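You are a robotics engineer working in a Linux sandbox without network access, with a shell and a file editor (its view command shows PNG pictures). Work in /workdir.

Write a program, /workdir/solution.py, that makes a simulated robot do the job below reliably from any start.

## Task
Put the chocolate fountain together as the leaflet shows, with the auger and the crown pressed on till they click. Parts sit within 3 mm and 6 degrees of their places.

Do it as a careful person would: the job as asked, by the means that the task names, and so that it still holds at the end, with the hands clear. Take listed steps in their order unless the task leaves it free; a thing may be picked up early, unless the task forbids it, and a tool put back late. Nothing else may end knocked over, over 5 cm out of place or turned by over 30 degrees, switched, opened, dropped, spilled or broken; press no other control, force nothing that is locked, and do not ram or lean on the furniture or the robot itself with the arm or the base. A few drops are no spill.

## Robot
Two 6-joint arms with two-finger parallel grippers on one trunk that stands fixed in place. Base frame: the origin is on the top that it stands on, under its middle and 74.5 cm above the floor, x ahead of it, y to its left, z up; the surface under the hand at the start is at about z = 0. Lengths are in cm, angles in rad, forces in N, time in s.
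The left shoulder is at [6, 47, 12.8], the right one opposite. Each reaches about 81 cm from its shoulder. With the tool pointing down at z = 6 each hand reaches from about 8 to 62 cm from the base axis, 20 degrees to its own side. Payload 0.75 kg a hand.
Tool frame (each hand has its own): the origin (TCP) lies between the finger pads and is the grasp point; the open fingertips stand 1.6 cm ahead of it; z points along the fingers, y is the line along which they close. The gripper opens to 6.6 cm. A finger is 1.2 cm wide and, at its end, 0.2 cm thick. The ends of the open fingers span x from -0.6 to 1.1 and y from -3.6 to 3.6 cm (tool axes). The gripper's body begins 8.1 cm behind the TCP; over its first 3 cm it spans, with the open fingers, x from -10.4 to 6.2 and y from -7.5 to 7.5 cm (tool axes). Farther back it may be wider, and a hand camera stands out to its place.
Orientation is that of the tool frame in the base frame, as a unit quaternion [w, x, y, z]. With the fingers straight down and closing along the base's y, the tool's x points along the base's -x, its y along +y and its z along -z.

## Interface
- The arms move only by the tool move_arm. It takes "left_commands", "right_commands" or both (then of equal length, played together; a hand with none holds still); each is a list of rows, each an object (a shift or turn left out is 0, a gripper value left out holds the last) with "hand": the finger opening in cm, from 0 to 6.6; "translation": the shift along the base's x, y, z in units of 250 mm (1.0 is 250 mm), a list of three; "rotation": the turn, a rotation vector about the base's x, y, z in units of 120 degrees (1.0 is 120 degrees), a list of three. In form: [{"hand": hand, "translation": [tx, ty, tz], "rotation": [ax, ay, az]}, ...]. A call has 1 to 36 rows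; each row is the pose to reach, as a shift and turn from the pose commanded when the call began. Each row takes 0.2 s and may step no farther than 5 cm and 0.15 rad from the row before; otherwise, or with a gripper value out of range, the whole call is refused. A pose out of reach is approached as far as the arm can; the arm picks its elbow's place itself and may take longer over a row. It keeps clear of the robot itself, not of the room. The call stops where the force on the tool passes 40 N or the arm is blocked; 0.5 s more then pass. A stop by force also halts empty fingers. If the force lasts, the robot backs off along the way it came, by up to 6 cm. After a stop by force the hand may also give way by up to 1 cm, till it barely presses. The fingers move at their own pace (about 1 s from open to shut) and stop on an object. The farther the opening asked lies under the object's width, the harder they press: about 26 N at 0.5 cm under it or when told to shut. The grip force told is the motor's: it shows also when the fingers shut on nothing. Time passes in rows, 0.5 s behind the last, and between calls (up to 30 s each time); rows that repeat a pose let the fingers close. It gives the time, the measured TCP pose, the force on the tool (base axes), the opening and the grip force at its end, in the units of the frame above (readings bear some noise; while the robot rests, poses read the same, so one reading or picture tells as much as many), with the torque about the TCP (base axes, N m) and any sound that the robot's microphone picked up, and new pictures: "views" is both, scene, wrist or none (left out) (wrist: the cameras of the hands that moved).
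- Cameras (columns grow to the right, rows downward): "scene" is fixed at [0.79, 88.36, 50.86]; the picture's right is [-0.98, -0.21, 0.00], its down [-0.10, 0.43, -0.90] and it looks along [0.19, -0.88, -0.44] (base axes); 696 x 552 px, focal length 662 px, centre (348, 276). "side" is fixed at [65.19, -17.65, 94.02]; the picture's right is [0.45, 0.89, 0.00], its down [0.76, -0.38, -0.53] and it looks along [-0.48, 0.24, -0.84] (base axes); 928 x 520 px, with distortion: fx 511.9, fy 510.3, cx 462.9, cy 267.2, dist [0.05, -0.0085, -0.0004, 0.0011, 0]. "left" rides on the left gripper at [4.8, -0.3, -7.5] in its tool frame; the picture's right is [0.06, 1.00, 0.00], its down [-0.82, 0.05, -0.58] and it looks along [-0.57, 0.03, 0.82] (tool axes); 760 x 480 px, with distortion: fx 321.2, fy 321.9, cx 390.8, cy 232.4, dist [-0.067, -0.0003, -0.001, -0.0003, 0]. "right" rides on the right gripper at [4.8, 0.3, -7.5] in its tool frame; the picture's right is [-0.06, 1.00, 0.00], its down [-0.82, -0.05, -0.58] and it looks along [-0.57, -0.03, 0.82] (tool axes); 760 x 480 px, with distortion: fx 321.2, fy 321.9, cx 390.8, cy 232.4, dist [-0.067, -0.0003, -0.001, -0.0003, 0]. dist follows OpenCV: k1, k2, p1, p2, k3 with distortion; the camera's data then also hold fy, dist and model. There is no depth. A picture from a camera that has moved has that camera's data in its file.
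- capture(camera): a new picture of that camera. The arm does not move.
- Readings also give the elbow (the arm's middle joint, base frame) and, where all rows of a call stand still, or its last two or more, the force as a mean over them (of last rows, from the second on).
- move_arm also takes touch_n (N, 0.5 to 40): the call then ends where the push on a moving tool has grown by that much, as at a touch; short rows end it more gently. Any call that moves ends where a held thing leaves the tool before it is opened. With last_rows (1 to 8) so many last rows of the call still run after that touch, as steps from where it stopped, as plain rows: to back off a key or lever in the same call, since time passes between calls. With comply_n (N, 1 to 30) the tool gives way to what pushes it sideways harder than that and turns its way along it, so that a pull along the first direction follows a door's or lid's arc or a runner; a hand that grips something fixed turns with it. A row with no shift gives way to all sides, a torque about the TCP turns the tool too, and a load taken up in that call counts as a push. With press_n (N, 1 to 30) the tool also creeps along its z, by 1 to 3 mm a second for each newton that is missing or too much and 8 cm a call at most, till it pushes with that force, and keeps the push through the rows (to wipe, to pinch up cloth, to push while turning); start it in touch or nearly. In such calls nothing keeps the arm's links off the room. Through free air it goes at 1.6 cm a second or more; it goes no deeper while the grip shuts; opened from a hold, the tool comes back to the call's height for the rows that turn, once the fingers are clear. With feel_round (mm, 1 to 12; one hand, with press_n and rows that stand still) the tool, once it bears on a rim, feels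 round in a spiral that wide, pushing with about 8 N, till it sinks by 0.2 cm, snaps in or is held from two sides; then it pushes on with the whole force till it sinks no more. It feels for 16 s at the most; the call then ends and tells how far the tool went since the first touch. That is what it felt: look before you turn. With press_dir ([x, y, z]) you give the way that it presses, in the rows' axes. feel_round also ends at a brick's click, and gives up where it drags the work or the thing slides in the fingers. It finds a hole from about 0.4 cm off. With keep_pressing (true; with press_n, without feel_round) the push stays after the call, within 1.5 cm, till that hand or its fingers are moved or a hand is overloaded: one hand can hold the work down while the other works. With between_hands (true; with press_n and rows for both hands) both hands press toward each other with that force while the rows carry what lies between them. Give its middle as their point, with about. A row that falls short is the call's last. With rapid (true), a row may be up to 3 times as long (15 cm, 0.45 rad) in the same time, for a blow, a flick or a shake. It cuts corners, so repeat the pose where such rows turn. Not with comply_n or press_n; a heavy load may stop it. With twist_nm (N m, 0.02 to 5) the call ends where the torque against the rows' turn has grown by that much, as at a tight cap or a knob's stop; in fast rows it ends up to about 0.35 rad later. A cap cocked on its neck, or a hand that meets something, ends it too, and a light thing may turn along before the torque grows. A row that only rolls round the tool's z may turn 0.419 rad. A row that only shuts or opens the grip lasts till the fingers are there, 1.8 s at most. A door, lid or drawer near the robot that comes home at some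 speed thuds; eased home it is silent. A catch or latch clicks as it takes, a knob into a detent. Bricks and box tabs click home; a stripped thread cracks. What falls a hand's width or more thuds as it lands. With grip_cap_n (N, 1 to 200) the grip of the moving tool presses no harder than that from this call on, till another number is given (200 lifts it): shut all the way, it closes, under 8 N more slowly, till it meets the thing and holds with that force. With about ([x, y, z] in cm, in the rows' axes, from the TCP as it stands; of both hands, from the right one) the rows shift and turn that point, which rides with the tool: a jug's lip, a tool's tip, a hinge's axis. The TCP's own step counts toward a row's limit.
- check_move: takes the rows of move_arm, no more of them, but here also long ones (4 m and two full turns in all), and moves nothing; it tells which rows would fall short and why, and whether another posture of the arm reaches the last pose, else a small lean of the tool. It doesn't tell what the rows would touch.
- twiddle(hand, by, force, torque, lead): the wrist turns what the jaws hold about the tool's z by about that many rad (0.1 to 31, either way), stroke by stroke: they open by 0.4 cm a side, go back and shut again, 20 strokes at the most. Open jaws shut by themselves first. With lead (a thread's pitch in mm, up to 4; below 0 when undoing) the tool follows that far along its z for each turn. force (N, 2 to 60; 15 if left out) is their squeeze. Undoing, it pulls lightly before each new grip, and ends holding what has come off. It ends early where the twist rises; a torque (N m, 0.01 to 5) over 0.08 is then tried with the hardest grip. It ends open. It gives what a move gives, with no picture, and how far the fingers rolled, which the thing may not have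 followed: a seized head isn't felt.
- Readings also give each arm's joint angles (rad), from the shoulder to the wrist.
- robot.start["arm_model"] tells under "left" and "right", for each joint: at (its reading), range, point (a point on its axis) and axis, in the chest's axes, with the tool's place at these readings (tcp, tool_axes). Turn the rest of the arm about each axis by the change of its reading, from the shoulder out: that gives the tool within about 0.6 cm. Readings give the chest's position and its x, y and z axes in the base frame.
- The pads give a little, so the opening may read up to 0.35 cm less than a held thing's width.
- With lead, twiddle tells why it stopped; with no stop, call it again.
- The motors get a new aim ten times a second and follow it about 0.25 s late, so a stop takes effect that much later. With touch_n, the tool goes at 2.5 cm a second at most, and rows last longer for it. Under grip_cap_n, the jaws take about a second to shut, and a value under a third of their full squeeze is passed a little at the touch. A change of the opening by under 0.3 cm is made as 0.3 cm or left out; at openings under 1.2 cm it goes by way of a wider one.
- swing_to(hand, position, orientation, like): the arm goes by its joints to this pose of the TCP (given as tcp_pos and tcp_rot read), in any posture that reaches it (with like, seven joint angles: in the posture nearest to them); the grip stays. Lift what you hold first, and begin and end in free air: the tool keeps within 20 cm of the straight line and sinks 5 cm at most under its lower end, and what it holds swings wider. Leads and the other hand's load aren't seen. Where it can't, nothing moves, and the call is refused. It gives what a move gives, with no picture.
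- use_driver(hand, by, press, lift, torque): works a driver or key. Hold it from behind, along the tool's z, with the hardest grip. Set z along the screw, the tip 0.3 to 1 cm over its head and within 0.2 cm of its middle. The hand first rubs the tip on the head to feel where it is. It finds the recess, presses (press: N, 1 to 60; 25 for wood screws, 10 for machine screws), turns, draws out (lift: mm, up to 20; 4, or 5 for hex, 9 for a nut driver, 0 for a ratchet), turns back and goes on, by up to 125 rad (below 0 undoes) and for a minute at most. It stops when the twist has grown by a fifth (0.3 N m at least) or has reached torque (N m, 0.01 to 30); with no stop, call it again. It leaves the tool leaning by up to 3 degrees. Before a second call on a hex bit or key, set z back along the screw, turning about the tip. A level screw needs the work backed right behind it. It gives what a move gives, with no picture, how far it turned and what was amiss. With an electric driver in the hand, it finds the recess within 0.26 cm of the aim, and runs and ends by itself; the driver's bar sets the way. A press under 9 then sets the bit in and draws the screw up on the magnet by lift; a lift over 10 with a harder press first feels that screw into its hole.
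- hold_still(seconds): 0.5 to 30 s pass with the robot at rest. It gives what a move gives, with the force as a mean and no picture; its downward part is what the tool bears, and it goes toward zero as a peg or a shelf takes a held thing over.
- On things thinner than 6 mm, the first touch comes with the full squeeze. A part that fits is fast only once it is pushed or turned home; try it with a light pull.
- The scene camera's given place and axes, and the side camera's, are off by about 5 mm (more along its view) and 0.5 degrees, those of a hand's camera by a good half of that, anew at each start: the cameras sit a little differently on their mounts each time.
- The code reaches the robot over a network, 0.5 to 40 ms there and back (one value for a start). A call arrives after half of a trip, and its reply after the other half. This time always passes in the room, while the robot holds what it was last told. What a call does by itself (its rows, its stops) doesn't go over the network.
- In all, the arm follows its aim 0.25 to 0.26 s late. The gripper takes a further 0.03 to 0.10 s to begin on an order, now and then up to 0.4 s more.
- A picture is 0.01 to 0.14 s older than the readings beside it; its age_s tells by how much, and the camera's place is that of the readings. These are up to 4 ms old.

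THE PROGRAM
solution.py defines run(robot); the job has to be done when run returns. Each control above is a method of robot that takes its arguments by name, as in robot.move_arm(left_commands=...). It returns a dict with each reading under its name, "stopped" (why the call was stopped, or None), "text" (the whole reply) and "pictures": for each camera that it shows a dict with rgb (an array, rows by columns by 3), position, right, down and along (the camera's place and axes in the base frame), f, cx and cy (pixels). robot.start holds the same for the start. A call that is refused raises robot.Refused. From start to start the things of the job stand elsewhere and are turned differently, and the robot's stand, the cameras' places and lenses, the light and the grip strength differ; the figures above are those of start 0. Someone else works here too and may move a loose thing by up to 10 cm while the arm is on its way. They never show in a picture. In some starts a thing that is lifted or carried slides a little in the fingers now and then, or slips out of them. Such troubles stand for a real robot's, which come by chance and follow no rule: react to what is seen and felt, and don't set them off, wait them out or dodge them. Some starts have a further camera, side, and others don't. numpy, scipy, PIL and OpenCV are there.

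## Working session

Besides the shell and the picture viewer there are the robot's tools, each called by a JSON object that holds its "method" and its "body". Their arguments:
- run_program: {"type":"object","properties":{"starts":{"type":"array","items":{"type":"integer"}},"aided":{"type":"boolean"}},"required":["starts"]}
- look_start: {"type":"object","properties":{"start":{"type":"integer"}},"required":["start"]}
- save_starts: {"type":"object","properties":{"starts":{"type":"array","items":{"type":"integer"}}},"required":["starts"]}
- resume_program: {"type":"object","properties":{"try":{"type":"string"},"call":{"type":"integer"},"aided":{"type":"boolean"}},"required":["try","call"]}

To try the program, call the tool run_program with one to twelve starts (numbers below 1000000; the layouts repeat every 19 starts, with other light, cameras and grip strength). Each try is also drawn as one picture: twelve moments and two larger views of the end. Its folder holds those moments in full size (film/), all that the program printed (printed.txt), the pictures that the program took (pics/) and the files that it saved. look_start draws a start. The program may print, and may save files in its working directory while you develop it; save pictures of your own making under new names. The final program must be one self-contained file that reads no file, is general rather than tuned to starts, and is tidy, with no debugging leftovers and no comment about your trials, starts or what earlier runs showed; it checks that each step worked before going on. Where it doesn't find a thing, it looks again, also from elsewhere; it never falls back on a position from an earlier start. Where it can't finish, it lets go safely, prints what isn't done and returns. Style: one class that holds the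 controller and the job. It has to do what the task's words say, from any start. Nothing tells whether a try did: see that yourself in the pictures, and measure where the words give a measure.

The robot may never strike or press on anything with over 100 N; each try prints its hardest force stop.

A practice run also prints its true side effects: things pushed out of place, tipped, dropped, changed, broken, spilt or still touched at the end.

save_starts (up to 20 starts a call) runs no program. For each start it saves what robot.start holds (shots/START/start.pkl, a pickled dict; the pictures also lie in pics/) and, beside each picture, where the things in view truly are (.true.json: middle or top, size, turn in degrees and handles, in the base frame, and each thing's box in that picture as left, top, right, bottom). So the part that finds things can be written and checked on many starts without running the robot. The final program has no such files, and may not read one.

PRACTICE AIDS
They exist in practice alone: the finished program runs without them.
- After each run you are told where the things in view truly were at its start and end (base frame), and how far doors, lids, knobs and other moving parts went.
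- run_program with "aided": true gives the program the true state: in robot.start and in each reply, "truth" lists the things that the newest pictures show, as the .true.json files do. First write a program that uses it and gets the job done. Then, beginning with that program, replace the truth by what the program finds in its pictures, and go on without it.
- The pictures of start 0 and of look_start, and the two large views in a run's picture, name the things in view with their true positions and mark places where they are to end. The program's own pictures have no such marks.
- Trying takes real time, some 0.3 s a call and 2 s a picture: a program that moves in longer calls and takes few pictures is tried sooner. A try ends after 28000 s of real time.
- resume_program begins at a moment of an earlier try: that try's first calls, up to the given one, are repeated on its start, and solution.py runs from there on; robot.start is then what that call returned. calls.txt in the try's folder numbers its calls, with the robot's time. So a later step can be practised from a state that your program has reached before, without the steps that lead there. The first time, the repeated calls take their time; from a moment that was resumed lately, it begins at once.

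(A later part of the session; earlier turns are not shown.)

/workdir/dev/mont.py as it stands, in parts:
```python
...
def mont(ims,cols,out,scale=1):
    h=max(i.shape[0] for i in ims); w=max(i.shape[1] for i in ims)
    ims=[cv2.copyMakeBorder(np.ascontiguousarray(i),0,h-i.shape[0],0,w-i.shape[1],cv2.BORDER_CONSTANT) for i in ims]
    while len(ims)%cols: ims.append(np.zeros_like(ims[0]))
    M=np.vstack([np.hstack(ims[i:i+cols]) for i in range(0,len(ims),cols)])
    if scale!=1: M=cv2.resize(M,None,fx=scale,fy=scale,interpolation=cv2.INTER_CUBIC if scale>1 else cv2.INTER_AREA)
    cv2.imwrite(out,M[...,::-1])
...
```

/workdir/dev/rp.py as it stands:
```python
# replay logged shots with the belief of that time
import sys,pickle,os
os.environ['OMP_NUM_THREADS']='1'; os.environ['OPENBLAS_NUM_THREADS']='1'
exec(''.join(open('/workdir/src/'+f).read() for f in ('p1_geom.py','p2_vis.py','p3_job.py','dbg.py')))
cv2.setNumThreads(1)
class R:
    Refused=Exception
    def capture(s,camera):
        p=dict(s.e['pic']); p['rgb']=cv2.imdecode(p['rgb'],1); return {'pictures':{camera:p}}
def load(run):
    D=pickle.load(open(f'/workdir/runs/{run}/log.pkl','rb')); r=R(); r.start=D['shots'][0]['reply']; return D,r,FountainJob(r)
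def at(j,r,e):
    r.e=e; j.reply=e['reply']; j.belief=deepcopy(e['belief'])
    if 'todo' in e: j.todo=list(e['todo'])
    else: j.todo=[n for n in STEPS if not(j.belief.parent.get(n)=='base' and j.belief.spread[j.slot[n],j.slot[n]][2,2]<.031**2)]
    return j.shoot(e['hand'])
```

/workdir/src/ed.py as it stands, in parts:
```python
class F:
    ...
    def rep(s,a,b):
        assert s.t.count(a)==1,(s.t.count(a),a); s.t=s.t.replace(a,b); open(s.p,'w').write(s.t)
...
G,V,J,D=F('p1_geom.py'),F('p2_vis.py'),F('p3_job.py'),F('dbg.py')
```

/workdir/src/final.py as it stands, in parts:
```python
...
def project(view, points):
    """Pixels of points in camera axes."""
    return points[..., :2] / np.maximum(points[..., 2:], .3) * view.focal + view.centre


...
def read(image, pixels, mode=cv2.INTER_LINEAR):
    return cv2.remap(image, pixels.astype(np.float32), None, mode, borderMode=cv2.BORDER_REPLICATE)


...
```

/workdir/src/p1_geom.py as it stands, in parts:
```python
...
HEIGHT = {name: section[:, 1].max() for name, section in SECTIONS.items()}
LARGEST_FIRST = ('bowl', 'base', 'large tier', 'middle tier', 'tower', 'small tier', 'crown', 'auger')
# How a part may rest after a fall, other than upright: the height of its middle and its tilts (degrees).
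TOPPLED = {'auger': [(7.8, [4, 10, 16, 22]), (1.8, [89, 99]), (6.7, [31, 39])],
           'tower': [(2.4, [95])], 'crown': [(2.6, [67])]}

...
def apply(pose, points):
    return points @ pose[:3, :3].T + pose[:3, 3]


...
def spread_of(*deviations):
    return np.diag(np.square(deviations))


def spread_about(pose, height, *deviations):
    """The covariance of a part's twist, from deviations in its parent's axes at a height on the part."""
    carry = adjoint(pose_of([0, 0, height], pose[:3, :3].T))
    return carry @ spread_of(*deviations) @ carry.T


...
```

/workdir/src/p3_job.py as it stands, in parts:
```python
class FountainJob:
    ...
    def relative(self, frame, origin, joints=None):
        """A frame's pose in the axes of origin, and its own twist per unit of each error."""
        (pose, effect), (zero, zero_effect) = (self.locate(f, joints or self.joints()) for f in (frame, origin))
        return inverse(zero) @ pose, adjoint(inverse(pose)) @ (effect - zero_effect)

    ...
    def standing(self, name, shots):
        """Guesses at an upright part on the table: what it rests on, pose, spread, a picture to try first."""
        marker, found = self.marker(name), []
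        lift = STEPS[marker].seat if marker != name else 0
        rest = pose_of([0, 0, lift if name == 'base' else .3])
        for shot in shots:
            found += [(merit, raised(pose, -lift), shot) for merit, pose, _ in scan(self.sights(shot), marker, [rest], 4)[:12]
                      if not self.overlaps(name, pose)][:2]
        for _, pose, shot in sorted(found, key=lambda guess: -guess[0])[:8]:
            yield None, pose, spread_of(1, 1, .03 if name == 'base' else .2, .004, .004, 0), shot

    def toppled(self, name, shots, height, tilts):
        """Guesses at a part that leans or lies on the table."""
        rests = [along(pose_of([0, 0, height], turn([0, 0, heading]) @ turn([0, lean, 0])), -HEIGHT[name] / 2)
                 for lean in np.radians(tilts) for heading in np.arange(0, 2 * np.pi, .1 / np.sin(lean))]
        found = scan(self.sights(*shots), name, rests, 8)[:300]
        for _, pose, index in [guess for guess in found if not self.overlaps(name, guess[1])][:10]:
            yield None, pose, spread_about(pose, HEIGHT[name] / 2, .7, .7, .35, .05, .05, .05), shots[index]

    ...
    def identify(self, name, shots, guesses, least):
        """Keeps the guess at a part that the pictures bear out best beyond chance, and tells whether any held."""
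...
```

```bash
cd /workdir/src; sed -n 330,760p p3_job.py
```

```text
            self.trim[hand][self.sense[hand], range(6)] += error * np.where(short, .8, .5 * off)
            self.trim[hand] = self.trim[hand].clip(-.015, .015)
            self.aim[hand] = aim - error * off
            self.drive(hand, [aim])

    def line(self, hand, start, goal, pace):
        """Joint angles that move the tool in a straight line, by pace (cm) a row."""
        step = to_twist(inverse(start) @ goal)
        count = int(np.linalg.norm(step * [1, 1, 1, 20, 20, 20]) / pace) + 1
        path = [self.joints_for(hand, start @ from_twist(step * (i + 1) / count)) for i in range(count)]
        if any(joints is None for joints in path):
            raise RuntimeError(f'the {hand} arm cannot reach {goal[:3, 3].round(1)}')
        return path

    def glide(self, hand, goal, pace):
        path = self.line(hand, self.pose(hand), goal, pace)
        self.aim[hand] = self.joints()[hand]
        self.drive(hand, path)

    def grip(self, hand, *openings):
        """Moves the fingers from one opening to the next; in small steps they meet a thing gently."""
        rows = [{'hand': float(np.clip(opening, 0, OPEN))} for opening in np.repeat(openings, 2)]
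        self.note(self.robot.move_arm(**{hand + '_commands': rows}))

    def headroom(self):
        """A height just over the fountain as it now stands."""
        return 1 + max([HEIGHT['base']] + [self.belief.local[name][2, 3] + HEIGHT[name] for name in self.parts('base')])

    def aloft(self, hand, pose):
        """The pose raised, as far as the arm can, till the hand and its load are above all other parts."""
        hanging = max([2] + [np.linalg.norm(self.belief.local[name][:3, 3]) for name in self.parts(hand)])
        lowest = min(pose[2, 3] - hanging, *(apply(pose, HAND_SPHERES[:, :3])[:, 2] - HAND_SPHERES[:, 3]))
        for rise in np.arange(max(HEIGHT['auger'] + 1.5, self.headroom()) + 1.5 - lowest, 0, -.5):
            if self.joints_for(hand, raised(pose, rise), .03) is not None:
                return raised(pose, rise)
        return pose

    def travel(self, hand, goal):
        """Goes up, across by the joints without sinking, and down to the goal."""
        here = self.pose(hand)
        if np.linalg.norm(to_twist(inverse(here) @ goal) * [1, 1, 1, 10, 10, 10]) < 1.5:
            return
        end = self.aloft(hand, goal)
        up = self.line(hand, here, self.aloft(hand, here), 2)
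        down = self.line(hand, end, end, 2) + self.line(hand, end, goal, 1.7)
        count = int(np.linalg.norm(down[0] - up[-1]) / .08) + 3
        shares = (1 - np.cos(np.linspace(0, np.pi, count + 1)[1:-1, None])) / 2
        across = up[-1] + shares * (down[0] - up[-1])
        level = min(chain(hand, joints).pose[2, 3] for joints in (up[-1], down[0]))
        for joints in across:
            arm = chain(hand, joints)
            joints[1] += max(level - arm.pose[2, 3], 0) / min(arm.jacobian[2, 1], -10)
        self.trim[hand] /= 2
        self.drive(hand, [*up, *across, *down])

    def obstacles(self, ignored=()):
        """Cylinders round the parts, the table top, the robot's stand and all that lies behind the parts."""
        posts = {name: (self.pose(name), np.maximum(SECTIONS[name][:, 0], FLIGHT.radius), SECTIONS[name][:, 1])
                 for name in self.parts(None, 'base')}
        back = max([42] + [post[0][0, 3] + RADIUS[name] for name, post in posts.items()])
        return [*(post for name, post in posts.items() if name not in ignored),
                (np.eye(4), 200, .5), (pose_of([-3, 0, 0]), 8, 100), (pose_of([back + 204, 0, 0]), 200, 10),
                *((pose_of(SHOULDER[hand] * [1, 1, 0]), 7, 14) for hand in HANDS)]

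    def approaches(self, hand, frame, past, pitch, rise, obstacles, opening=OPEN):
        """The free ways, all round a frame's z, to bring the fingertips to its origin and to rise from there."""
        ways, fingers = [], np.vstack(both_fingers(FINGER_HULLS[0], opening))
        for heading in np.radians(np.arange(0, 360, 8)):
            axes = tool_axes(heading, np.radians(pitch))
            pose = frame @ pose_of(past * np.cross([0, 0, 1], axes[:, 1]) - axes @ TIP, axes)
            too_low = max(.45 - apply(pose, fingers)[:, 2].min(), 0)
            if too_low > .6:
                continue
            pose = raised(pose, too_low)
            path = [self.joints_for(hand, raised(pose, height), .07) for height in np.linspace(0, rise, 4)]
            if any(joints is None for joints in path):
                continue
            arm = chain(hand, path[0])
            gaps = clearances(arm, obstacles)
            if gaps.min() > .8:
                askew = np.arccos(np.clip(pose[:3, 1] @ facing(hand, pose[:3, 3], 0, 0)[:, 1], -1, 1))
                cramped = max(14 - np.hypot(*(arm.points[4] - SHOULDER[hand])[:2]), 0)
                straight = max(.45 - min(joints[4] for joints in path), 0)
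                cost = askew + cramped / 4 + 8 * straight + 8 * abs(pose[2, 1]) + (np.maximum(3.5 - gaps, 0) ** 2).sum()
                ways.append(SimpleNamespace(hand=hand, pose=pose, cost=cost, rolls=path[-1][3::2]))
        return ways

    def park(self, hand):
        point = SHOULDER[hand] * [1, .75, 0] + [26, 0, 32]
        self.travel(hand, pose_of(point, facing(hand, point, 20, 25)))

    def anchor(self, hand):
        """Parks the arm and gives it its command anew as a whole, since rows only ever shift it."""
        self.park(hand)
        pose = self.command[hand]
        orientation = np.roll(Rotation.from_matrix(pose[:3, :3]).as_quat(), 1)
        self.note(self.robot.swing_to(hand=hand, position=pose[:3, 3].tolist(), orientation=orientation.tolist()))

    def watch(self, hand):
        """Holds the idle hand where its camera sees the fountain from the side."""
        base = self.pose('base')[:3, 3]
        line = (SHOULDER[hand] - base)[:2] + [14, 0]
        axes = tool_axes(np.arctan2(-line[1], -line[0]), np.radians(80))
        for distance, height in [(24, 26), (24, 29), (21, 29), (28, 29), (18, 32)]:
            pose = pose_of([*(base[:2] + distance * line / np.linalg.norm(line)), height], axes)
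            joints = self.joints_for(hand, pose, .05)
            if joints is not None and clearances(chain(hand, joints), self.obstacles()).min() > 2:
                return self.travel(hand, pose)
        self.park(hand)

    # ---- The job ----

    def wake(self):
        """Draws both hands back to their own sides, with their cameras turned up front."""
        for hand in HANDS:
            pose = self.pose(hand)
            line = (pose[:3, 3] - SHOULDER[hand])[:2]
            pose[:3, 3] = *(SHOULDER[hand][:2] + 30 * line / np.linalg.norm(line)), 32
            self.glide(hand, pose, 3)
        for hand in HANDS:
            self.anchor(hand)

    def gap(self, name, mouth):
        """Where a part's leading end is, counted from the middle of a mouth."""
        guide, level, height = mouth
        return along(self.pose(name, guide), height)[:3, 3] - [0, 0, level]

    def threaded(self, name):
        """Whether the part has entered its first mouth, so that the fountain would keep it."""
        guide, level, _ = mouth = STEPS[name].mouths[0]
        gap = self.gap(name, mouth)
        return np.hypot(*gap[:2]) < 1 and gap[2] < -.3 and tilt(self.pose(name)) < .6

    def seated(self, name):
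        pose = self.pose(name, 'base')
        miss = middle(name, pose) - [0, 0, STEPS[name].seat + HEIGHT[name] / 2]
        proud = .9 if name == 'auger' and name not in self.clicked else .35
        return np.hypot(*miss[:2]) < .5 and -.35 < miss[2] < proud and tilt(pose) < .08

    def gripped(self, name, hand):
        return abs(self.opening(hand) - STEPS[name].width) < .6

    def jaws(self, name):
        """The opening with which to come to a part: narrow for a lying one, to keep off the tray's rim."""
        return OPEN if tilt(self.pose(name)) < 1 else STEPS[name].width + 1.1

    def plan(self, name):
        """The best ways for one hand to take the part where it is and to hold it on its seat, or two Nones."""
        step, best = STEPS[name], (np.inf, None, None)
        fountain = ['base', name, *self.parts('base')]
        source, target = along(self.pose(name), step.grip), along(self.pose('base'), step.seat + step.grip)
        there, here = self.obstacles(fountain), self.obstacles(fountain if self.threaded(name) else [name])
        rise = max(17 - self.pose(name)[2, 3], 9)
        for far, hand in enumerate(sorted(HANDS, key=lambda hand: SHOULDER[hand][1] * (target - source)[1, 3])):
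            for rank, pitch in enumerate(step.pitches):
                handicap = 6 * far + rank / 2
                if handicap < best[0]:
                    takes = self.approaches(hand, source, step.past, pitch, rise, here, self.jaws(name))
                    puts = self.approaches(hand, target, step.past, pitch, self.headroom() + .5 - step.seat, there)
                    best = min([best] + [(handicap + take.cost + put.cost + .4 * sum((take.rolls - put.rolls) ** 2), take, put)
                                         for take in takes for put in puts], key=lambda option: option[0])
        return best[1:]

    def close_in(self, name, way, level, heights):
        """Comes down on a level of a part look by look, following it as the pictures place it."""
        offset = (way.pose - along(self.pose(name), level))[:3, 3]
        self.travel(way.hand, raised(way.pose, heights[0]))
        for height in heights[1:]:
            self.expect([name], *(HANDS if name in ['base', *self.parts('base')] else [way.hand]))
            shift = (along(self.pose(name), level) - way.pose)[:3, 3] + offset
            if np.linalg.norm(shift) > .7 + height / 3:
                raise RuntimeError(f'the {name} has moved')
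            way.pose[:3, 3] += shift
            self.glide(way.hand, raised(way.pose, height), .8)
            self.settle(way.hand, .15 + height / 20)

    def pick(self, name, take):
        step, hand = STEPS[name], take.hand
        self.close_in(name, take, step.grip, (9, 3.3))
        self.grip(hand, self.jaws(name))
        self.close_in(name, take, step.grip, (3.3, 0, 0))
        if self.reply[hand + '_wrist_force'][2] > 12:
            self.glide(hand, raised(self.pose(hand), .1), .3)
        self.grip(hand, *(step.width + np.array([1.5, .7, .25, -.2, -1.2])))
        if not self.gripped(name, hand):
            del self.belief.parent[name]
            raise RuntimeError(f'the fingers did not close on the {name}')
        self.taken_from[name] = self.pose(name), take.pose
        self.attach(name, hand, spread_of(.1, .1, .05, 0, 0, 0))
        self.belief.spread += .3 * self.slack(name)

    def carry(self, name, put):
        """Lifts the held part, sees that it has come along, and brings it over the fountain."""
        hand = put.hand
        self.glide(hand, raised(self.pose(hand), 3), .6)
        self.expect([name], hand)
        self.travel(hand, raised(put.pose, self.headroom() + .5 - STEPS[name].seat))

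    def holding(self, name, mouth, gap):
        """The tool's pose that holds the part upright, with its leading end at gap from the mouth."""
        guide, level, height = mouth
        axes = self.pose(name)[:3, :3]
        point = along(self.pose(guide), level)[:3, 3] + gap - [0, 0, height]
        pose = pose_of(point, turn(np.cross(axes[:, 2], [0, 0, 1])) @ axes) @ inverse(self.belief.local[name])
        if not min(STEPS[name].pitches) - 6 < 180 - np.degrees(tilt(pose)) < max(STEPS[name].pitches) + 15:
            raise RuntimeError(f'the {name} has turned in the fingers')
        return pose

    def line_up(self, name, mouth, gap):
        """Brings the held part to gap from a mouth, and corrects by the pictures till it is there."""
        hand = self.belief.parent[name]
        for _ in range(4):
            self.glide(hand, self.holding(name, mouth, gap), .6)
            self.settle(hand)
            self.expect([name, 'base'], other(hand), hand)
            miss = self.gap(name, mouth) - gap
            if np.hypot(*miss[:2]) < .1 and abs(miss[2]) < .3 and tilt(self.pose(name)) < .025:
                return

    def thread(self, name, mouth):
        """Lowers the held part a little way into a mouth; where it catches, tries again close by."""
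        hand = self.belief.parent[name]
        for scatter in (0, .03, .08, .12, .15, None):
            if self.threaded(name) and self.gap(name, mouth)[2] < -.4:
                return
            if scatter is None:
                raise RuntimeError(f'the {name} catches on the {mouth[0]}')
            aside = np.r_[scatter * self.random.normal(size=2), 0]
            self.line_up(name, mouth, aside + [0, 0, .5])
            self.glide(hand, self.holding(name, mouth, aside - [0, 0, 1]), .25)
            self.expect([name, 'base'], other(hand), hand)

    def lower(self, name):
        """Lowers the threaded part onto its seat, or as far as the fingers can follow the auger."""
        step, hand = STEPS[name], self.belief.parent[name]
        goal, drop = self.pose(hand), self.pose(name, 'base')[2, 3] - step.seat + .2
        if name == 'auger':
            drop = min(drop, apply(self.pose(hand, 'tower'), TIP)[2] - HEIGHT['tower'] - .65)
        goal[:2, 3] += (self.pose(step.mouths[-1][0]) - along(self.pose(name), step.grip))[:2, 3]
        self.glide(hand, raised(goal, -drop), .4)
        self.look(other(hand), hand)

    def release(self, name, parent):
        """Opens the fingers a little, draws them off upward and opens them wide."""
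        hand = self.belief.parent[name]
        self.attach(name, parent, spread_of(.08, .08, .3, .03, .03, .2 * (name == 'auger')))
        self.grip(hand, *(STEPS[name].width + np.array([.3, 1.5])))
        self.glide(hand, raised(self.pose(hand), HEIGHT[name] - STEPS[name].grip + 1), .6)
        self.grip(hand, OPEN)

    def bring_out(self, name):
        """Moves a part that lies awkwardly to a spot that a fitted part has left free, with its top ahead."""
        take, move = self.way_out(name)
        self.park(other(take.hand))
        self.pick(name, take)
        self.put_down(name, move)

    def way_out(self, name):
        step, pose, obstacles = STEPS[name], self.pose(name), self.obstacles([name])
        spots = [rest[:3, 3] + [0, 0, .2] for each, (rest, _) in self.taken_from.items() if each not in self.todo]
        moves = [pose_of(spot, turn([0, 0, .6 * np.sign(spot[1]) - np.arctan2(pose[1, 2], pose[0, 2])]))
                 @ pose_of(middle(name, pose) * [-1, -1, 0]) for spot in spots]
        frames = along(pose, step.grip), pose @ from_twist([0, 0, step.grip + 1, np.pi, 0, 0])
        takes = [way for hand in HANDS for frame in frames for pitch in range(42, 140, 16)
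                 for way in self.approaches(hand, frame, step.past, pitch, 15, obstacles, self.jaws(name))]
        for take in sorted(takes, key=lambda way: way.cost - 2 * tilt(way.pose)):
            for move in moves:
                if self.joints_for(take.hand, move @ take.pose, .1) is not None:
                    return take, move
        raise RuntimeError(f'there is no free way to take the {name}')

    def place(self, name):
        """Takes the part from where it is, on the table or caught on the fountain, to its seat."""
        take, put = self.plan(name)
        if take is None and name in self.parts(None):
            self.bring_out(name)
            take, put = self.plan(name)
        if take is None:
            raise RuntimeError(f'there is no free way to carry the {name}')
        hand, threaded = take.hand, self.threaded(name)
        if (take.pose - self.pose('base'))[1, 3] * np.sign(SHOULDER[hand][1]) < -5:
            self.park(other(hand))
        else:
            self.watch(other(hand))
        self.pick(name, take)
        if not threaded:
            self.carry(name, put)
        self.watch(other(hand))
        self.expect([name, 'base'], other(hand), hand)
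        for mouth in STEPS[name].mouths:
            self.thread(name, mouth)
        self.lower(name)
        self.release(name, 'base')
        self.expect([name, 'base'], other(hand), hand)
        if not self.seated(name):
            raise RuntimeError(f'the {name} does not sit in its place')

    def press(self, name):
        """Pushes a seated part home with the fingertips, harder and harder till it clicks."""
        top, obstacles = along(self.pose(name), HEIGHT[name]), self.obstacles(self.parts('base'))
        ways = [way for hand in HANDS for way in self.approaches(hand, pose_of(top[:3, 3]), .2, 58, 4, obstacles)]
        if not ways:
            raise RuntimeError(f'there is no free way to press the {name}')
        way = min(ways, key=lambda way: way.cost + np.linalg.norm(way.pose - self.pose(way.hand)))
        hand, force = way.hand, 0
        self.watch(other(hand))
        self.close_in(name, way, HEIGHT[name], (3, 1.2))
        self.grip(hand, PRESS_OPENING[name])
        self.close_in('base', way, top[2, 3], (1.2, .5))
        self.glide(hand, raised(way.pose, -.2), .2)
        while name not in self.clicked and force < 36 and np.linalg.norm(self.reply[hand + '_wrist_force']) < 34:
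            force += 3
            self.drive(hand, [self.aim[hand]] * 3, force - np.array([2, 1, 0]))
        self.drive(hand, [self.aim[hand]] * 8, np.linspace(force, 0, 8))
        self.glide(hand, raised(way.pose, 2), .5)
        self.grip(hand, OPEN)
        self.expect([name, 'base'], other(hand), hand)
        if name not in self.clicked or not self.seated(name):
            raise RuntimeError(f'the {name} did not click home')

    def fit_part(self, name):
        """Does one step of the leaflet, or what is left of it."""
        self.find()
        if not self.seated(name):
            self.place(name)
        if name in PRESS_OPENING and name not in self.clicked:
            self.press(name)
        spin = to_twist(self.pose(name, 'base'))[5]
        self.attach(name, 'base', spread_of(.06, .06, .03, .004, .004, .2 * (name == 'auger')),
                    from_twist([0, 0, STEPS[name].seat, 0, 0, spin]))
        self.todo.remove(name)

    def put_down(self, name, move=np.eye(4)):
        """Sets the held part back where it was taken from, or where a move carries that place."""
        hand, (rest, take) = self.belief.parent[name], self.taken_from[name]
        goal = move @ raised(take, (rest - take @ self.belief.local[name])[2, 3])
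        self.travel(hand, raised(goal, 3))
        self.settle(hand)
        self.glide(hand, goal, .4)
        self.release(name, None)

    def recover(self):
        """Frees the hands: a part still held is left on the fountain if it is threaded, else set back."""
        for name in self.parts(*HANDS):
            if self.gripped(name, self.belief.parent[name]) and not self.threaded(name):
                self.put_down(name)
            del self.belief.parent[name]
        for hand in HANDS:
            self.grip(hand, OPEN)
            self.anchor(hand)

    def attempt(self, action, *arguments):
        """Runs an action and tells whether it went through."""
        try:
            action(*arguments)
        except (RuntimeError, self.robot.Refused) as setback:
            print(f'Setback: {setback}')
            return False
        return True

    def run(self):
        self.attempt(self.wake)
        setbacks = 0
        while self.todo and setbacks < 5:
            if self.attempt(self.fit_part, self.todo[0]):
                setbacks = 0
            else:
                setbacks += 1
                self.attempt(self.recover)
        self.attempt(self.recover)
        print('Not done: ' + ', '.join(self.todo) if self.todo else 'The fountain is put together.')


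def run(robot):
    FountainJob(robot).run()
```

```bash
cd /workdir; cmp solution.py src/final_017.py && echo "solution.py = final_017"; ls; ls tries 2>/dev/null | tail -40; cat src/ed.py; cat src/dbg.py; cat src/x_drop.py; cat src/x_cfg.py; cat dev/ev.sh; df -h /workdir | tail -1
```

```text
solution.py = final_017
dev
pics
runs
shots
solution.py
src
start0
v
class F:
    def __init__(s,p): s.p='/workdir/src/'+p; s.t=open(s.p).read()
    def rep(s,a,b):
        assert s.t.count(a)==1,(s.t.count(a),a); s.t=s.t.replace(a,b); open(s.p,'w').write(s.t)
    def between(s,a,b,new):
        i=s.t.index(a); k=s.t.index(b,i) if b else len(s.t); s.t=s.t[:i]+new+s.t[k:]; open(s.p,'w').write(s.t)
G,V,J,D=F('p1_geom.py'),F('p2_vis.py'),F('p3_job.py'),F('dbg.py')


# ================= development wrapper =================
import pickle, traceback, time
np.set_printoptions(precision=2, suppress=True, linewidth=220)
TN = {'chocolate fountain base': 'base', 'fountain bowl': 'bowl', 'fountain tower': 'tower', 'fountain crown': 'crown'}
class Spy:
    def __init__(s, robot): s.r = robot; s.start = robot.start; s.Refused = robot.Refused; s.n = 0; s.truth = {}; s.pic = None; s.take(robot.start)
    def take(s, r):
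        for t in r.get('truth') or []: s.truth[TN.get(t['name'], t['name'])] = dict(t, n=s.n)
    def __getattr__(s, k):
        def f(**kw):
            r = getattr(s.r, k)(**kw); s.n += 1; s.take(r)
            if k == 'capture': s.pic = r['pictures'][kw['camera']]
            return r
        return f
class Dbg(FountainJob):
    def __init__(s, robot):
        s.out = open('log.txt', 'w'); s.quiet = 0; s.shots = []; s.depth = 0; s.moves = []; s.states = {}
        super().__init__(Spy(robot))
    def say(s, *a): print(f'[{s.robot.n} {s.reply["time"]}]' + ' ' * s.depth, *a, file=s.out, flush=True)
    def note(s, r):
        super().note(r)
        x = ' | '.join(l for l in r['text'].split('\n') if not l.startswith(('time:', 'left_', 'right_', 'chest', 'left joints', 'right joints')))
        if x: s.say('TEXT', x)
    def grip(s, hand, *o):
        super().grip(hand, *o); s.say('grip', hand[0], o[-1], s.opening(hand), s.reply[hand + '_gripper_force'])
    def send(s, hand, commands):
        try: super().send(hand, commands)
        finally:
            q = s.joints()[hand]; e = s.aim[hand] - q; r = s.reply
            s.moves.append(dict(n=s.robot.n, hand=hand, cmd=commands[-1], aim=s.aim[hand], q=q, sense=s.sense[hand], F=r.get(hand + '_mean force', r[hand + '_wrist_force']), M=r[hand + '_wrist_torque']))
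            s.say('mv', hand[0], len(commands), s.pose(hand)[:3, 3], 'off', -(chain(hand, q).jacobian @ e)[:3], 'dq', (-e * 1000).round(0), 'F', np.round(r.get(hand + '_mean force', r[hand + '_wrist_force']), 0), 'w', s.opening(hand), r[hand + '_gripper_force'])
    def shoot(s, hand, calibrate=False):
        shot = super().shoot(hand, calibrate); p = dict(s.robot.pic); p['rgb'] = cv2.imencode('.jpg', p['rgb'], [1, 95])[1]
        shot.rec = dict(n=s.robot.n, hand=hand, pic=p, truth=dict(s.robot.truth), joints=shot.joints, todo=list(s.todo), belief=deepcopy(s.belief), reply={k: v for k, v in s.reply.items() if k != 'pictures'}, fits={})
        s.shots.append(shot.rec); return shot
    def vs(s, name, truth=None):
        P = s.pose(name); c = apply(P, np.array([0, 0, HEIGHT[name] / 2])); t = (truth or s.robot.truth).get(name)
        o = f'{name} {P[:3, 3]} tilt {np.degrees(P[:2, 2]).round(1)}'
        if t and t['n'] >= s.robot.n - 2: o += f' ERR {c - t["centre"]} true z {t["foot_top_z"][0]} tilt {t.get("tilt")}'
        return o
    def measure(s, shot, name, shape, *a, **k):
        T = s.relative(name, shot.camera, shot.joints)[0]
        f = super().measure(shot, name, shape, *a, **k)
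        if not s.quiet and f.count:
            s.say(f' fit {shot.camera[0]} {name} q {f.quality:.2f} sh {f.share:.2f} n {f.count}', f.twist * [1, 1, 1, 57.3, 57.3, 57.3], '' if f.good else 'BAD')
            if hasattr(shot, 'rec'):
                T = T @ from_twist(f.twist); shot.rec['fits'][name] = (f.good, f.quality, trace(shot.view, T, *shape(inverse(T)[:3, 3])).pixels.astype(np.float32))
        return f
    def look(s, *h, **k):
        seen = super().look(*h, **k)
        for n in s.parts():
            if n in seen: s.say(' est', s.vs(n), s.belief.parent[n] or '')
        return seen
    def identify(s, name, *a, **k):
        s.quiet += 1; t = time.process_time(); s.T = []
        try: r = super().identify(name, *a, **k)
        finally: s.quiet -= 1
        tr = s.robot.truth.get(name)
        s.say('IDENT', s.vs(name) if name in s.parts() else name + ' MISSING', sorted(s.T)[::-1][:3], tr and (tr['centre'], tr['tilt']), f'{time.process_time() - t:.1f}s'); return r
    def tried(s, name, parent, merit, fits): s.T.append(round(float(merit), 3))
def _wrap(k):
    def f(s, *a, **kw):
        s.say('>>', k, *[x for x in a if not isinstance(x, (np.ndarray, SimpleNamespace))]); s.depth += 1
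        try: return getattr(FountainJob, k)(s, *a, **kw)
        except RuntimeError as e:
            if not getattr(e, 'told', 0): e.told = 1; s.say('RAISE', k, e)
            raise
        finally: s.depth -= 1
    setattr(Dbg, k, f)
for _k in 'wake survey pick carry line_up press release lower recover put_down turn_over thread fit_part'.split():
    if hasattr(FountainJob, _k): _wrap(_k)
def run(robot):
    j = Dbg(robot)
    try: j.run()
    except Exception: j.say(traceback.format_exc()); print(traceback.format_exc()[-21 if "dev " in traceback.format_exc()[-12:] else -600:].strip())
    finally:
        pickle.dump(dict(shots=j.shots, moves=j.moves, belief=j.belief), open('log.pkl', 'wb')); print('calls', j.robot.n, 'pics', len(j.shots), 'time', j.reply['time'], 'cpu', round(time.process_time()))
# dev: let go of parts on purpose, several times, and stop once they are fitted
_c = Dbg.carry
COUNT = {}
def _carry(s, name, put):
    hand = put.hand; k = COUNT[name] = COUNT.get(name, 0) + 1
    if name not in DROPS: return _c(s, name, put)
    if k == 1: s.home = hand, s.taken_from[name][0]; s.rng = np.random.default_rng(SEED + s.robot.n + int(abs(s.robot.start['left_tcp_pos'][0] * 100 + s.robot.start['right_tcp_pos'][1] * 1000)))
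    else: _c(s, name, put)
    if k <= DROPS[name]:
        if k > 1:
            s.watch(other(hand)); s.expect([name, 'base'], other(hand), hand); s.line_up(name, STEPS[name].mouths[0], np.array([0, 0, 1.])); print('recovered', name, k - 1)
            if hand != s.home[0]: return
        h = s.rng.uniform(5, 13); P = s.pose(name); P[:3, 3] = s.home[1][:3, 3] + [*(s.rng.normal(size=2) * OFF * (k > 1)), h]; goal = P @ inverse(s.belief.local[name])
        if s.joints_for(hand, goal) is None or clearances(chain(hand, s.joints_for(hand, goal)), s.obstacles()).min() < .5: return
        s.travel(hand, goal) if k > 1 else s.glide(hand, goal, 2)
        s.say('DROP', h); v = s.rng.normal(size=3) * SPIN / 2.1
        s.note(s.robot.move_arm(**{hand + '_commands': [{'hand': STEPS[name].width + .5, 'rotation': (v * k).tolist()} for k in (1, 1, 1, 1, 0)]}))
        if s.reply['stopped']: s.command[hand], s.aim[hand] = s.reading(hand), s.joints()[hand]
        del s.belief.parent[name]; s.recover(); raise Again()
class Again(Exception): pass
Dbg.carry = _carry
_f = Dbg.fit_part
def _fit(s, name):
    if not set(DROPS) & set(s.todo): raise ValueError('dev done')
    while True:
        try: return _f(s, name)
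        except Again: pass
Dbg.fit_part = _fit
DROPS, SEED, SPIN, OFF = {'tower': 2, 'small tier': 1, 'crown': 3}, 0, .04, 0
cd /workdir/runs; for d in $1_*; do echo "== $d"; awk -F'[][]' '{split($2,a," ")} a[1]>40&&/IDENT|RAISE|put_down|turn_over/' $d/log.txt | sed 's/  */ /g; s/IDENT [a-z ]*//; s/true z [-0-9.]* tilt [0-9]*//; s/\] \[[^]]*\] tilt/] tilt/; s/^\[\([0-9]*\) [0-9.]*\]/\1/' | grep -vE "MISSING .* [0-9]\.[0-9]s|MISSING .* 1[0-9]\.[0-9]s" | cut -c1-140; done
/dev/vda        252G   11G   71G  13% /
```

```bash
cd /workdir; cat dev/id4.py; echo ------; cat dev/ov.py; echo ------; cat dev/id2.py; ls runs | tr '\n' ' '; sh dev/ev.sh 023 | cut -c1-150 | head -70
```

```text
import pickle,numpy as np,collections
O=pickle.load(open('/tmp/s1.pkl','rb'))+pickle.load(open('/tmp/s2.pkl','rb'))
def new(o):
    q,s,c=np.array(o[5]).T; return q@s**2/((s**2).sum()+1e-6)-1.5/(c.sum()+1)**.5
for nm,f in (('old',lambda o:o[4]),('new',new)):
  for name in dict.fromkeys(o[1] for o in O):
    T=collections.defaultdict(lambda:-1); F=collections.defaultdict(lambda:-1)
    for o in O:
        if o[1]==name and not o[3]:
            X=T if o[2]<2.5 else F; X[o[0]]=max(X[o[0]],f(o))
    print(nm,name,np.round(sorted(T.values())[:3],2),np.round(sorted(F.values())[-3:],2))
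------
from rp import *
from core import mont,lab
ims=[]; name='tower'; H=HEIGHT[name]
for run in ('023_start0','023_start7','023_start9','023_start14'):
    D,r,j=load(run); E=D['shots'][-14:]; shots=[at(j,r,e) for e in E]; tr=E[-1]['truth'][name]; before=j.belief; best=(0,)
    def P(h): return along(pose_of(np.array(tr['centre']),turn([0,0,h])@turn([0,np.radians(tr['tilt']),0])),-H/2)
    for h in np.arange(0,6.28,.15):
        pose=P(h); j.belief=deepcopy(before); j.attach(name,None,spread_about(pose,H/2,.3,.3,.1,.02,.02,.05),pose)
        F=[j.see(s,name,0) for s in shots[:7]]; m=sum(f.quality*f.share for f in F)
        if m>best[0]: best=m,j.belief,F,h
    j.belief=best[1]; print(run,round(np.degrees(best[3])),[(round(float(f.quality),2),round(float(f.share),1)) for f in best[2] if f.count])
    for k in np.argsort([-f.share*f.count for f in best[2]])[:3]:
        s=shots[k]; T=j.relative(name,s.camera,s.joints)[0]
        if not best[2][k].good: T=T@from_twist(best[2][k].twist)
        e=trace(s.view,T,*outline(name,inverse(T)[:3,3],.0125))
        a,d=e.normals.T; val=(read(s.view.field,e.pixels[None])[0]*np.c_[a*a-d*d,2*a*d]).sum(1); o,st=nearest_edges(s.view,e,2); hel=np.isin(e.points[:,2],SECTIONS[name][:,1])
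        print('  rings %d %.2f %.2f rest %d %.2f %.2f'%(hel.sum(),val[hel].mean(),(st*(abs(o)<.8))[hel].mean()*.6,(~hel).sum(),val[~hel].mean(),(st*(abs(o)<.8))[~hel].mean()*.6))
        p0,p1=project(s.view,apply(T,np.array([[0,0,0],[0,0,H]]))); u=(p1-p0); L=np.linalg.norm(u); u/=L; sc=460/L; M=sc*np.array([u,[-u[1],u[0]]]); M=np.c_[M,np.array([60,120])-M@p0]
        im=cv2.warpAffine((s.view.image-25).clip(0,255).astype(np.uint8),M,(580,240),flags=cv2.INTER_CUBIC)
        for q,v in zip(e.pixels,val): cv2.circle(im,tuple((M@np.r_[q,1]).astype(int).tolist()),2,(0,255,0) if v>.15 else (0,0,255),-1)
        ims.append(im)
mont(ims,3,'../v/a.png')
------
from rp import *
# id2.py name which run:last[:count] ... : replay identify on the last shots
name,which=sys.argv[1:3]
for a in sys.argv[3:]:
    run,last,*c=a.split(':'); D,r,j=load(run); E=[e for e in D['shots'] if e['n']<=int(last)][-int(c[0] if c else 14):]; shots=[at(j,r,e) for e in E]
    j.taken_from[name]=0; T=[]; j.belief.parent.pop(name,None); tr=E[-1]['truth'][name]
    def tried(name,parent,merit,fits):
        P=j.pose(name); T.append((merit,parent,(middle(name,P)-tr['centre']).round(1),round(np.degrees(tilt(P))),round(np.degrees(np.arctan2(P[1,2],P[0,2]))),' '.join(f'{f.quality*100:.0f}' for f in fits if f.count)))
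    j.tried=tried; t=time.process_time(); ok=j.identify(name,shots,getattr(j,which),.1); T.sort(key=lambda x:-x[0])
    print(run,tr['centre'],tr['tilt'],ok,round(time.process_time()-t)); seen=[]
    for x in T:
        if not any(np.linalg.norm(x[2]-y[2])<.5 and abs(x[4]-y[4])%350<20 for y in seen) and len(seen)<5: seen.append(x); print('   %.3f'%x[0],*x[1:],flush=True)
002_start0 003_start0 004_start0 004_start2 005_start0 006_start1 006_start10 006_start15 006_start3 006_start4 006_start5 006_start6 006_start9 007_start0 008_start0 008_start1 008_start2 008_start3 009_start0 010_start1 010_start11 010_start2 011_start11 012_start11 013_start1 013_start11 014_start0 014_start2 014_start4 014_start5 014_start6 014_start7 014_start8 014_start9 015_start0 015_start10 015_start12 015_start13 015_start14 015_start16 015_start17 015_start18 015_start2 015_start3 015_start5 015_start8 016_start19 016_start20 016_start21 016_start22 016_start23 016_start24 016_start25 016_start26 016_start27 016_start28 016_start30 016_start34 017_start100 017_start101 017_start102 017_start103 017_start104 017_start105 017_start106 017_start107 017_start108 017_start109 017_start110 017_start111 018_start200 018_start201 018_start202 018_start203 018_start204 018_start205 018_start206 018_start207 018_start208 018_start209 018_start210 018_start211 019_start0 019_start1 019_start10 019_start13 019_start17 019_start2 019_start3 019_start4 020_start1 020_start10 020_start13 020_start17 020_start2 020_start3 020_start4 020_start8 021_start1 021_start10 021_start17 021_start2 021_start3 021_start8 022_start1 022_start12 022_start17 022_start18 022_start4 022_start8 023_start0 023_start11 023_start14 023_start5 023_start7 023_start9 == 023_start0
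118 tilt [ 0.1 -0. ] ERR [-0.43 -0.36 0.11]  [0.23, 0.229, 0.229] ([12.9, 28.6, 6.6], 0) 9.2s
179 MISSING [0.096, 0.064, 0.064] ([15.2, 18.3, 2.1], 95) 82.0s
== 023_start11
120 tilt [-0. 0.] ERR [ 0.47 -0.05 0.12]  [0.214, 0.214, 0.214] ([10.2, 25.8, 6.6], 0) 8.1s
183 tilt [-17.7 -54.2] ERR [0.4 0.14 0.12]  [0.127, 0.123, 0.12] ([6.1, 14.5, 2.1], 95) 82.2s
195 >> put_down tower
433 tilt [ 0.1 -0.1] ERR [ 0.16 -0.05 -0.08]  [0.267, 0.266, 0.266] ([21.8, -13.5, 1.7], 0) 6.9s
519 tilt [-53.3 -10.8] ERR [-16.93 -4.81 0.19]  [0.132, 0.132, 0.131] ([37.3, -23.2, 1.8], 180) 51.6s
525 RAISE pick the crown is not seen where it should be
562 MISSING [0.12, 0.118, 0.114] ([37.3, -23.2, 1.8], 180) 47.2s
== 023_start14
51 RAISE carry the left arm was stopped: stopped in row 6 (left hand): the held thing left the tool; the commanded pose is now the measured 
88 tilt [-0. 0.] ERR [-0.11 0.33 -0.13]  [0.38, 0.38, 0.38] ([34.9, 29.3, 2.1], 0) 11.1s
171 tilt [-0. 0.1] ERR [-0.12 0.1 -0.2 ]  [0.221, 0.215, 0.213] ([20.0, 37.3, 7.0], 0) 6.6s
235 MISSING [0.031, 0.018, 0.01] ([12.7, 35.6, 2.5], 99) 73.9s
== 023_start5
120 tilt [0.1 0.1] ERR [ 0.97 0.24 -0.01]  [0.22, 0.219, 0.218] ([12.2, 29.7, 6.6], 0) 8.0s
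182 tilt [-0. 0.1] ERR [ 0.88 0.15 -0.05]  [0.218, 0.216, 0.213] ([12.2, 30.1, 6.6], 0) 7.4s
406 tilt [ 0. -0.1] ERR [ 0.57 0.12 -0.04]  [0.24, 0.239, 0.239] ([23.9, -12.6, 1.7], 0) 7.7s
489 tilt [-0. 0.] ERR [0.55 0.06 0.02]  [0.308, 0.308, 0.307] ([31.7, -27.1, 1.8], 0) 6.4s
556 tilt [-0. 0.] ERR [ 0.48 -0.01 0. ]  [0.302, 0.302, 0.302] ([33.1, -26.2, 1.8], 0) 6.2s
619 tilt [-0. 0.] ERR [ 0.44 0.35 -0.46]  [0.19, 0.169, 0.163] ([36.6, -28.1, 2.4], 22) 5.5s
627 RAISE pick the crown is not seen where it should be
663 tilt [-0. 0.] ERR [ 0.42 0.34 -0.41]  [0.196, 0.166, 0.164] ([36.6, -28.1, 2.4], 22) 5.6s
671 RAISE pick the crown is not seen where it should be
707 tilt [-0. 0.] ERR [ 0.43 0.29 -0.39]  [0.214, 0.201, 0.175] ([36.6, -28.1, 2.4], 22) 5.3s
715 RAISE pick the crown is not seen where it should be
751 tilt [-0. 0.1] ERR [ 0.43 0.37 -0.41]  [0.188, 0.188, 0.161] ([36.6, -28.1, 2.4], 22) 5.3s
759 RAISE pick the crown is not seen where it should be
795 tilt [0. 0.] ERR [ 0.43 -0.13 -0.32]  [0.173, 0.166, 0.165] ([36.6, -28.1, 2.4], 22) 5.3s
805 RAISE pick the crown is not seen where it should be
== 023_start7
86 RAISE fit_part the left arm was stopped: stopped in row 6 (left hand): the held thing left the tool; the commanded pose is now the measur
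122 tilt [-0. -0.] ERR [-0.38 0.03 0.04]  [0.21, 0.21, 0.209] ([7.5, 24.2, 6.6], 0) 8.1s
199 MISSING [0.07, 0.065, 0.059] ([13.4, 14.8, 2.6], 86) 77.4s
== 023_start9
116 MISSING [0.08, 0.056, 0.046] ([20.7, 31.5, 2.5], 94) 78.5s
```

```bash
cd /workdir/src; mkdir -p v4; cp p?_*.py v4/; python3 - <<'E'
from ed import *
G.rep("""TOPPLED = {'auger': [(7.8, [4, 10, 16, 22]), (1.8, [89, 99]), (6.7, [31, 39])],
           'tower': [(2.4, [95])], 'crown': [(2.6, [67])]}""","""TOPPLED = {'auger': [(7.8, [4, 10, 16, 22]), (1.8, [89, 99]), (6.7, [31, 39])], 'tower': [(2.4, [95])]}""")
G.rep("# How a part may rest after a fall, other than upright: the height","# How a tall part may rest after a fall, other than upright: the height")
J.rep("""            yield None, pose, spread_of(1, 1, .03 if name == 'base' else .2, .004, .004, 0), shot
""","""            yield None, pose, spread_of(1, 1, .03 if name == 'base' else .2, .004, .004, 0), shot
            if name in self.taken_from and name not in TOPPLED:
                yield None, pose, spread_about(pose, HEIGHT[name] / 2, 1, 1, .4, .15, .15, 0), shot
""")
E
cat ../dev/rp.py; cat p1_geom.py p2_vis.py p3_job.py > final.py; cd ../dev; (timeout 500 python3 id2.py crown standing 023_start5:619 2>&1 | tail -8)
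```

```text
# replay logged shots with the belief of that time
import sys,pickle,os
os.environ['OMP_NUM_THREADS']='1'; os.environ['OPENBLAS_NUM_THREADS']='1'
exec(''.join(open('/workdir/src/'+f).read() for f in ('p1_geom.py','p2_vis.py','p3_job.py','dbg.py')))
cv2.setNumThreads(1)
class R:
    Refused=Exception
    def capture(s,camera):
        p=dict(s.e['pic']); p['rgb']=cv2.imdecode(p['rgb'],1); return {'pictures':{camera:p}}
def load(run):
    D=pickle.load(open(f'/workdir/runs/{run}/log.pkl','rb')); r=R(); r.start=D['shots'][0]['reply']; return D,r,FountainJob(r)
def at(j,r,e):
    r.e=e; j.reply=e['reply']; j.belief=deepcopy(e['belief'])
    if 'todo' in e: j.todo=list(e['todo'])
    else: j.todo=[n for n in STEPS if not(j.belief.parent.get(n)=='base' and j.belief.spread[j.slot[n],j.slot[n]][2,2]<.031**2)]
    return j.shoot(e['hand'])
Traceback (most recent call last):
  File "/workdir/dev/id2.py", line 9, in <module>
    j.tried=tried; t=time.process_time(); ok=j.identify(name,shots,getattr(j,which),.1); T.sort(key=lambda x:-x[0])
                                             ~~~~~~~~~~^^^^^^^^^^^^^^^^^^^^^^^^^^^^^^^^
  File "<string>", line 643, in identify
TypeError: 'method' object is not iterable
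```

```bash
cd /workdir/dev; python3 - <<'E'
t=open('id2.py').read()
t=t.replace("ok=j.identify(name,shots,getattr(j,which),.1)","ok=j.identify(name,shots,j.toppled(name,shots,*TOPPLED[name][0]) if which=='toppled' else getattr(j,which)(name,shots),.1)")
open('id2.py','w').write(t)
E
(timeout 500 python3 id2.py crown standing 023_start5:619 023_start5:663 023_start5:707 023_start5:795 > /tmp/a.txt 2>&1 &
timeout 500 python3 id2.py crown standing 023_start5:489 023_start5:556 023_start11:519 > /tmp/b.txt 2>&1; timeout 200 python3 id2.py 'small tier' standing 023_start5:406 023_start11:433 >> /tmp/b.txt 2>&1; wait); cat /tmp/a.txt /tmp/b.txt | cut -c1-110
```

```text
023_start5 [36.6, -28.1, 2.4] 22 True 7
   0.316 None [ 0.5  0.  -0. ] 21 91 42 27 31 42 41 35
   0.224 None [ 0.4 -0.  -0. ] 10 70 27 21 31 27 26 29
   0.189 None [ 0.5  0.4 -0.4] 0 141 23 22 33 24 19 21
   0.187 None [ 0.4  0.4 -0.4] 0 116 33 23 19 24 19 20
   0.174 None [ 0.5 -0.1 -0.4] 0 21 26 23 17 25 23 17
023_start5 [36.6, -28.1, 2.4] 22 True 6
   0.321 None [ 0.4 -0.  -0. ] 21 91 42 27 32 43 34 42
   0.227 None [ 0.4 -0.1 -0.2] 9 71 27 18 37 28 15 28
   0.200 None [ 0.4  0.3 -0.4] 0 105 35 23 19 24 18 25
   0.097 None [15.7 20.7 -0.8] 7 116 27 18 17 1 17 17
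   0.083 None [15.9 21.2 -0.6] 7 176 28 7 15 -1 19 19
023_start5 [36.6, -28.1, 2.4] 22 True 6
   0.320 None [ 0.4 -0.1 -0.1] 21 92 41 27 33 43 35 41
   0.226 None [ 0.4 -0.2 -0.4] 13 70 36 28 17 28 23 26
   0.207 None [ 0.4  0.3 -0.4] 0 47 22 19 37 24 19 26
   0.206 None [ 0.4  0.3 -0.4] 0 110 34 24 20 24 20 26
   0.089 None [15.9 21.2 -0.6] 6 -176 28 7 16 -1 23 20
023_start5 [36.6, -28.1, 2.4] 22 True 5
   0.319 None [ 0.4 -0.  -0.1] 21 92 42 26 32 43 34 43
   0.200 None [ 0.4  0.3 -0.4] 0 120 35 23 25 25 17 23
   0.173 None [ 0.4 -0.1 -0.3] 0 60 22 12 28 25 14 23
   0.167 None [ 0.5 -0.1 -0.6] 0 86 23 22 18 27 12 23
   0.095 None [15.8 21.5 -0.9] 7 163 27 16 16 1 17 19
023_start5 [31.7, -27.1, 1.8] 0 True 7
   0.309 None [0.5 0.1 0. ] 1 123 30 39 29 34 38 40 39 37 29
   0.307 None [ 0.5  0.1 -0. ] 0 162 39 39 29 29 38 37 41 37 28
   0.307 None [0.5 0.1 0. ] 1 -172 37 38 28 29 33 39 41 39 28
   0.306 None [0.5 0.1 0. ] 1 -133 41 35 28 28 35 39 39 37 28
   0.306 None [0.5 0.1 0. ] 0 80 39 39 28 29 34 38 41 37 28
023_start5 [33.1, -26.2, 1.8] 0 True 6
   0.301 None [ 0.5 -0.   0. ] 1 129 29 29 30 37 38 40 36
   0.300 None [ 0.5 -0.  -0. ] 0 167 40 31 30 28 27 36 39 36
   0.300 None [ 0.5 -0.   0. ] 0 -176 37 30 27 39 39 37
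   0.272 None [0.4 0.  0.1] 6 -58 34 26 27 17 36 35 33
023_start11 [37.3, -23.2, 1.8] 180 True 5
   0.153 None [ 0.1 -0.3 -0.5] 12 140 23 20 17 19 23 20 22
   0.150 None [ 0.1 -0.4 -0.3] 20 -106 26 21 20 17 19
   0.117 None [-0.1 -0.  -0.1] 0 171 19 15 13 16 12 20
   0.113 None [14.8 15.7 -0.2] 12 175 29 16 29 -2 19 24
   0.109 None [14.6 16.2 -0. ] 5 167 30 11 24 -2 23 24
023_start5 [23.9, -12.6, 1.7] 0 True 8
   0.240 None [ 0.6  0.1 -0.1] 0 -34 29 29 32 31 28 25 28 25 30 28 25
   0.239 None [ 0.6  0.1 -0. ] 0 -5 31 29 32 28 28 24 28 25 30 27 27
   0.238 None [ 0.6  0.1 -0. ] 1 -116 30 30 31 28 28 24 27 25 30 29 26
   0.234 None [ 0.6  0.1 -0. ] 1 -63 32 29 32 31 27 25 28 26 26 29 22
   0.222 None [0.5 0.1 0.1] 1 71 30 29 32 32 29 21 27 15 28 26 25
023_start11 [21.8, -13.5, 1.7] 0 True 8
   0.266 None [ 0.2 -0.  -0.1] 0 -60 31 26 35 30 30 28 28 31 34 33 32
   0.266 None [ 0.2 -0.  -0.1] 2 -26 34 24 34 30 29 28 29 34 31 33 32
```

```bash
cd /workdir/dev; cat > lt.py <<'E'
from rp import *
from core import mont,lab
ims=[]; name='tower'; H=HEIGHT[name]
for run,last in (('023_start0',179),('023_start7',199),('023_start9',116),('023_start14',235),('023_start11',183)):
    D,r,j=load(run); E=[e for e in D['shots'] if e['n']<=last][-14:]; shots=[at(j,r,e) for e in E]; tr=E[-1]['truth'][name]
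    print(run,{k:tr[k] for k in tr if k not in('name','box','n')})
    c=np.array(tr['centre']); L=[]
    for s in shots:
        T=j.relative(None,s.camera,s.joints)[0]; p=apply(T,c); u=project(s.view,p)
        if p[2]>0 and (abs(u-s.view.centre)<s.view.centre-50).all() and s.view.free[int(u[1]),int(u[0])]: L.append((p[2],u,s))
    L.sort(key=lambda x:x[0]); print([round(x[0]) for x in L])
    for d,u,s in (L[:3]+L*3)[:3]:
        sc=d/321*17; M=np.array([[sc,0,170-sc*u[0]],[0,sc,130-sc*u[1]]])
        ims.append(cv2.warpAffine((s.view.image-25).clip(0,255).astype(np.uint8),M,(340,260),flags=cv2.INTER_CUBIC))
ims=[ims[3*i+k] for k in range(3) for i in range(5)]
mont(ims,5,'../v/a.png')
E
python3 lt.py
```

```text
023_start0 {'centre': [15.2, 18.3, 2.1], 'size': [4.7, 4.7, 13.2], 'yaw': 12.0, 'tilt': 95, 'foot_top_z': [-1.2, 5.4]}
[35, 36, 37, 38, 39, 39, 39, 41]
023_start7 {'centre': [13.4, 14.8, 2.6], 'size': [4.7, 4.7, 13.2], 'yaw': -122.0, 'tilt': 86, 'foot_top_z': [-0.4, 5.6]}
[35, 36, 37, 37, 38, 39, 40, 44]
023_start9 {'centre': [20.7, 31.5, 2.5], 'size': [4.7, 4.7, 13.2], 'yaw': 4.0, 'tilt': 94, 'foot_top_z': [-1.3, 6.2]}
[33, 34, 35, 38, 39, 39, 40]
023_start14 {'centre': [12.7, 35.6, 2.5], 'size': [4.7, 4.7, 13.2], 'yaw': 99.0, 'tilt': 99, 'foot_top_z': [-1.7, 6.8]}
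[38, 38, 39, 40, 41, 41]
023_start11 {'centre': [6.1, 14.5, 2.1], 'size': [4.7, 4.7, 13.2], 'yaw': 159.0, 'tilt': 95, 'foot_top_z': [-1.7, 5.9]}
[35, 35, 39, 39, 41, 43]
```

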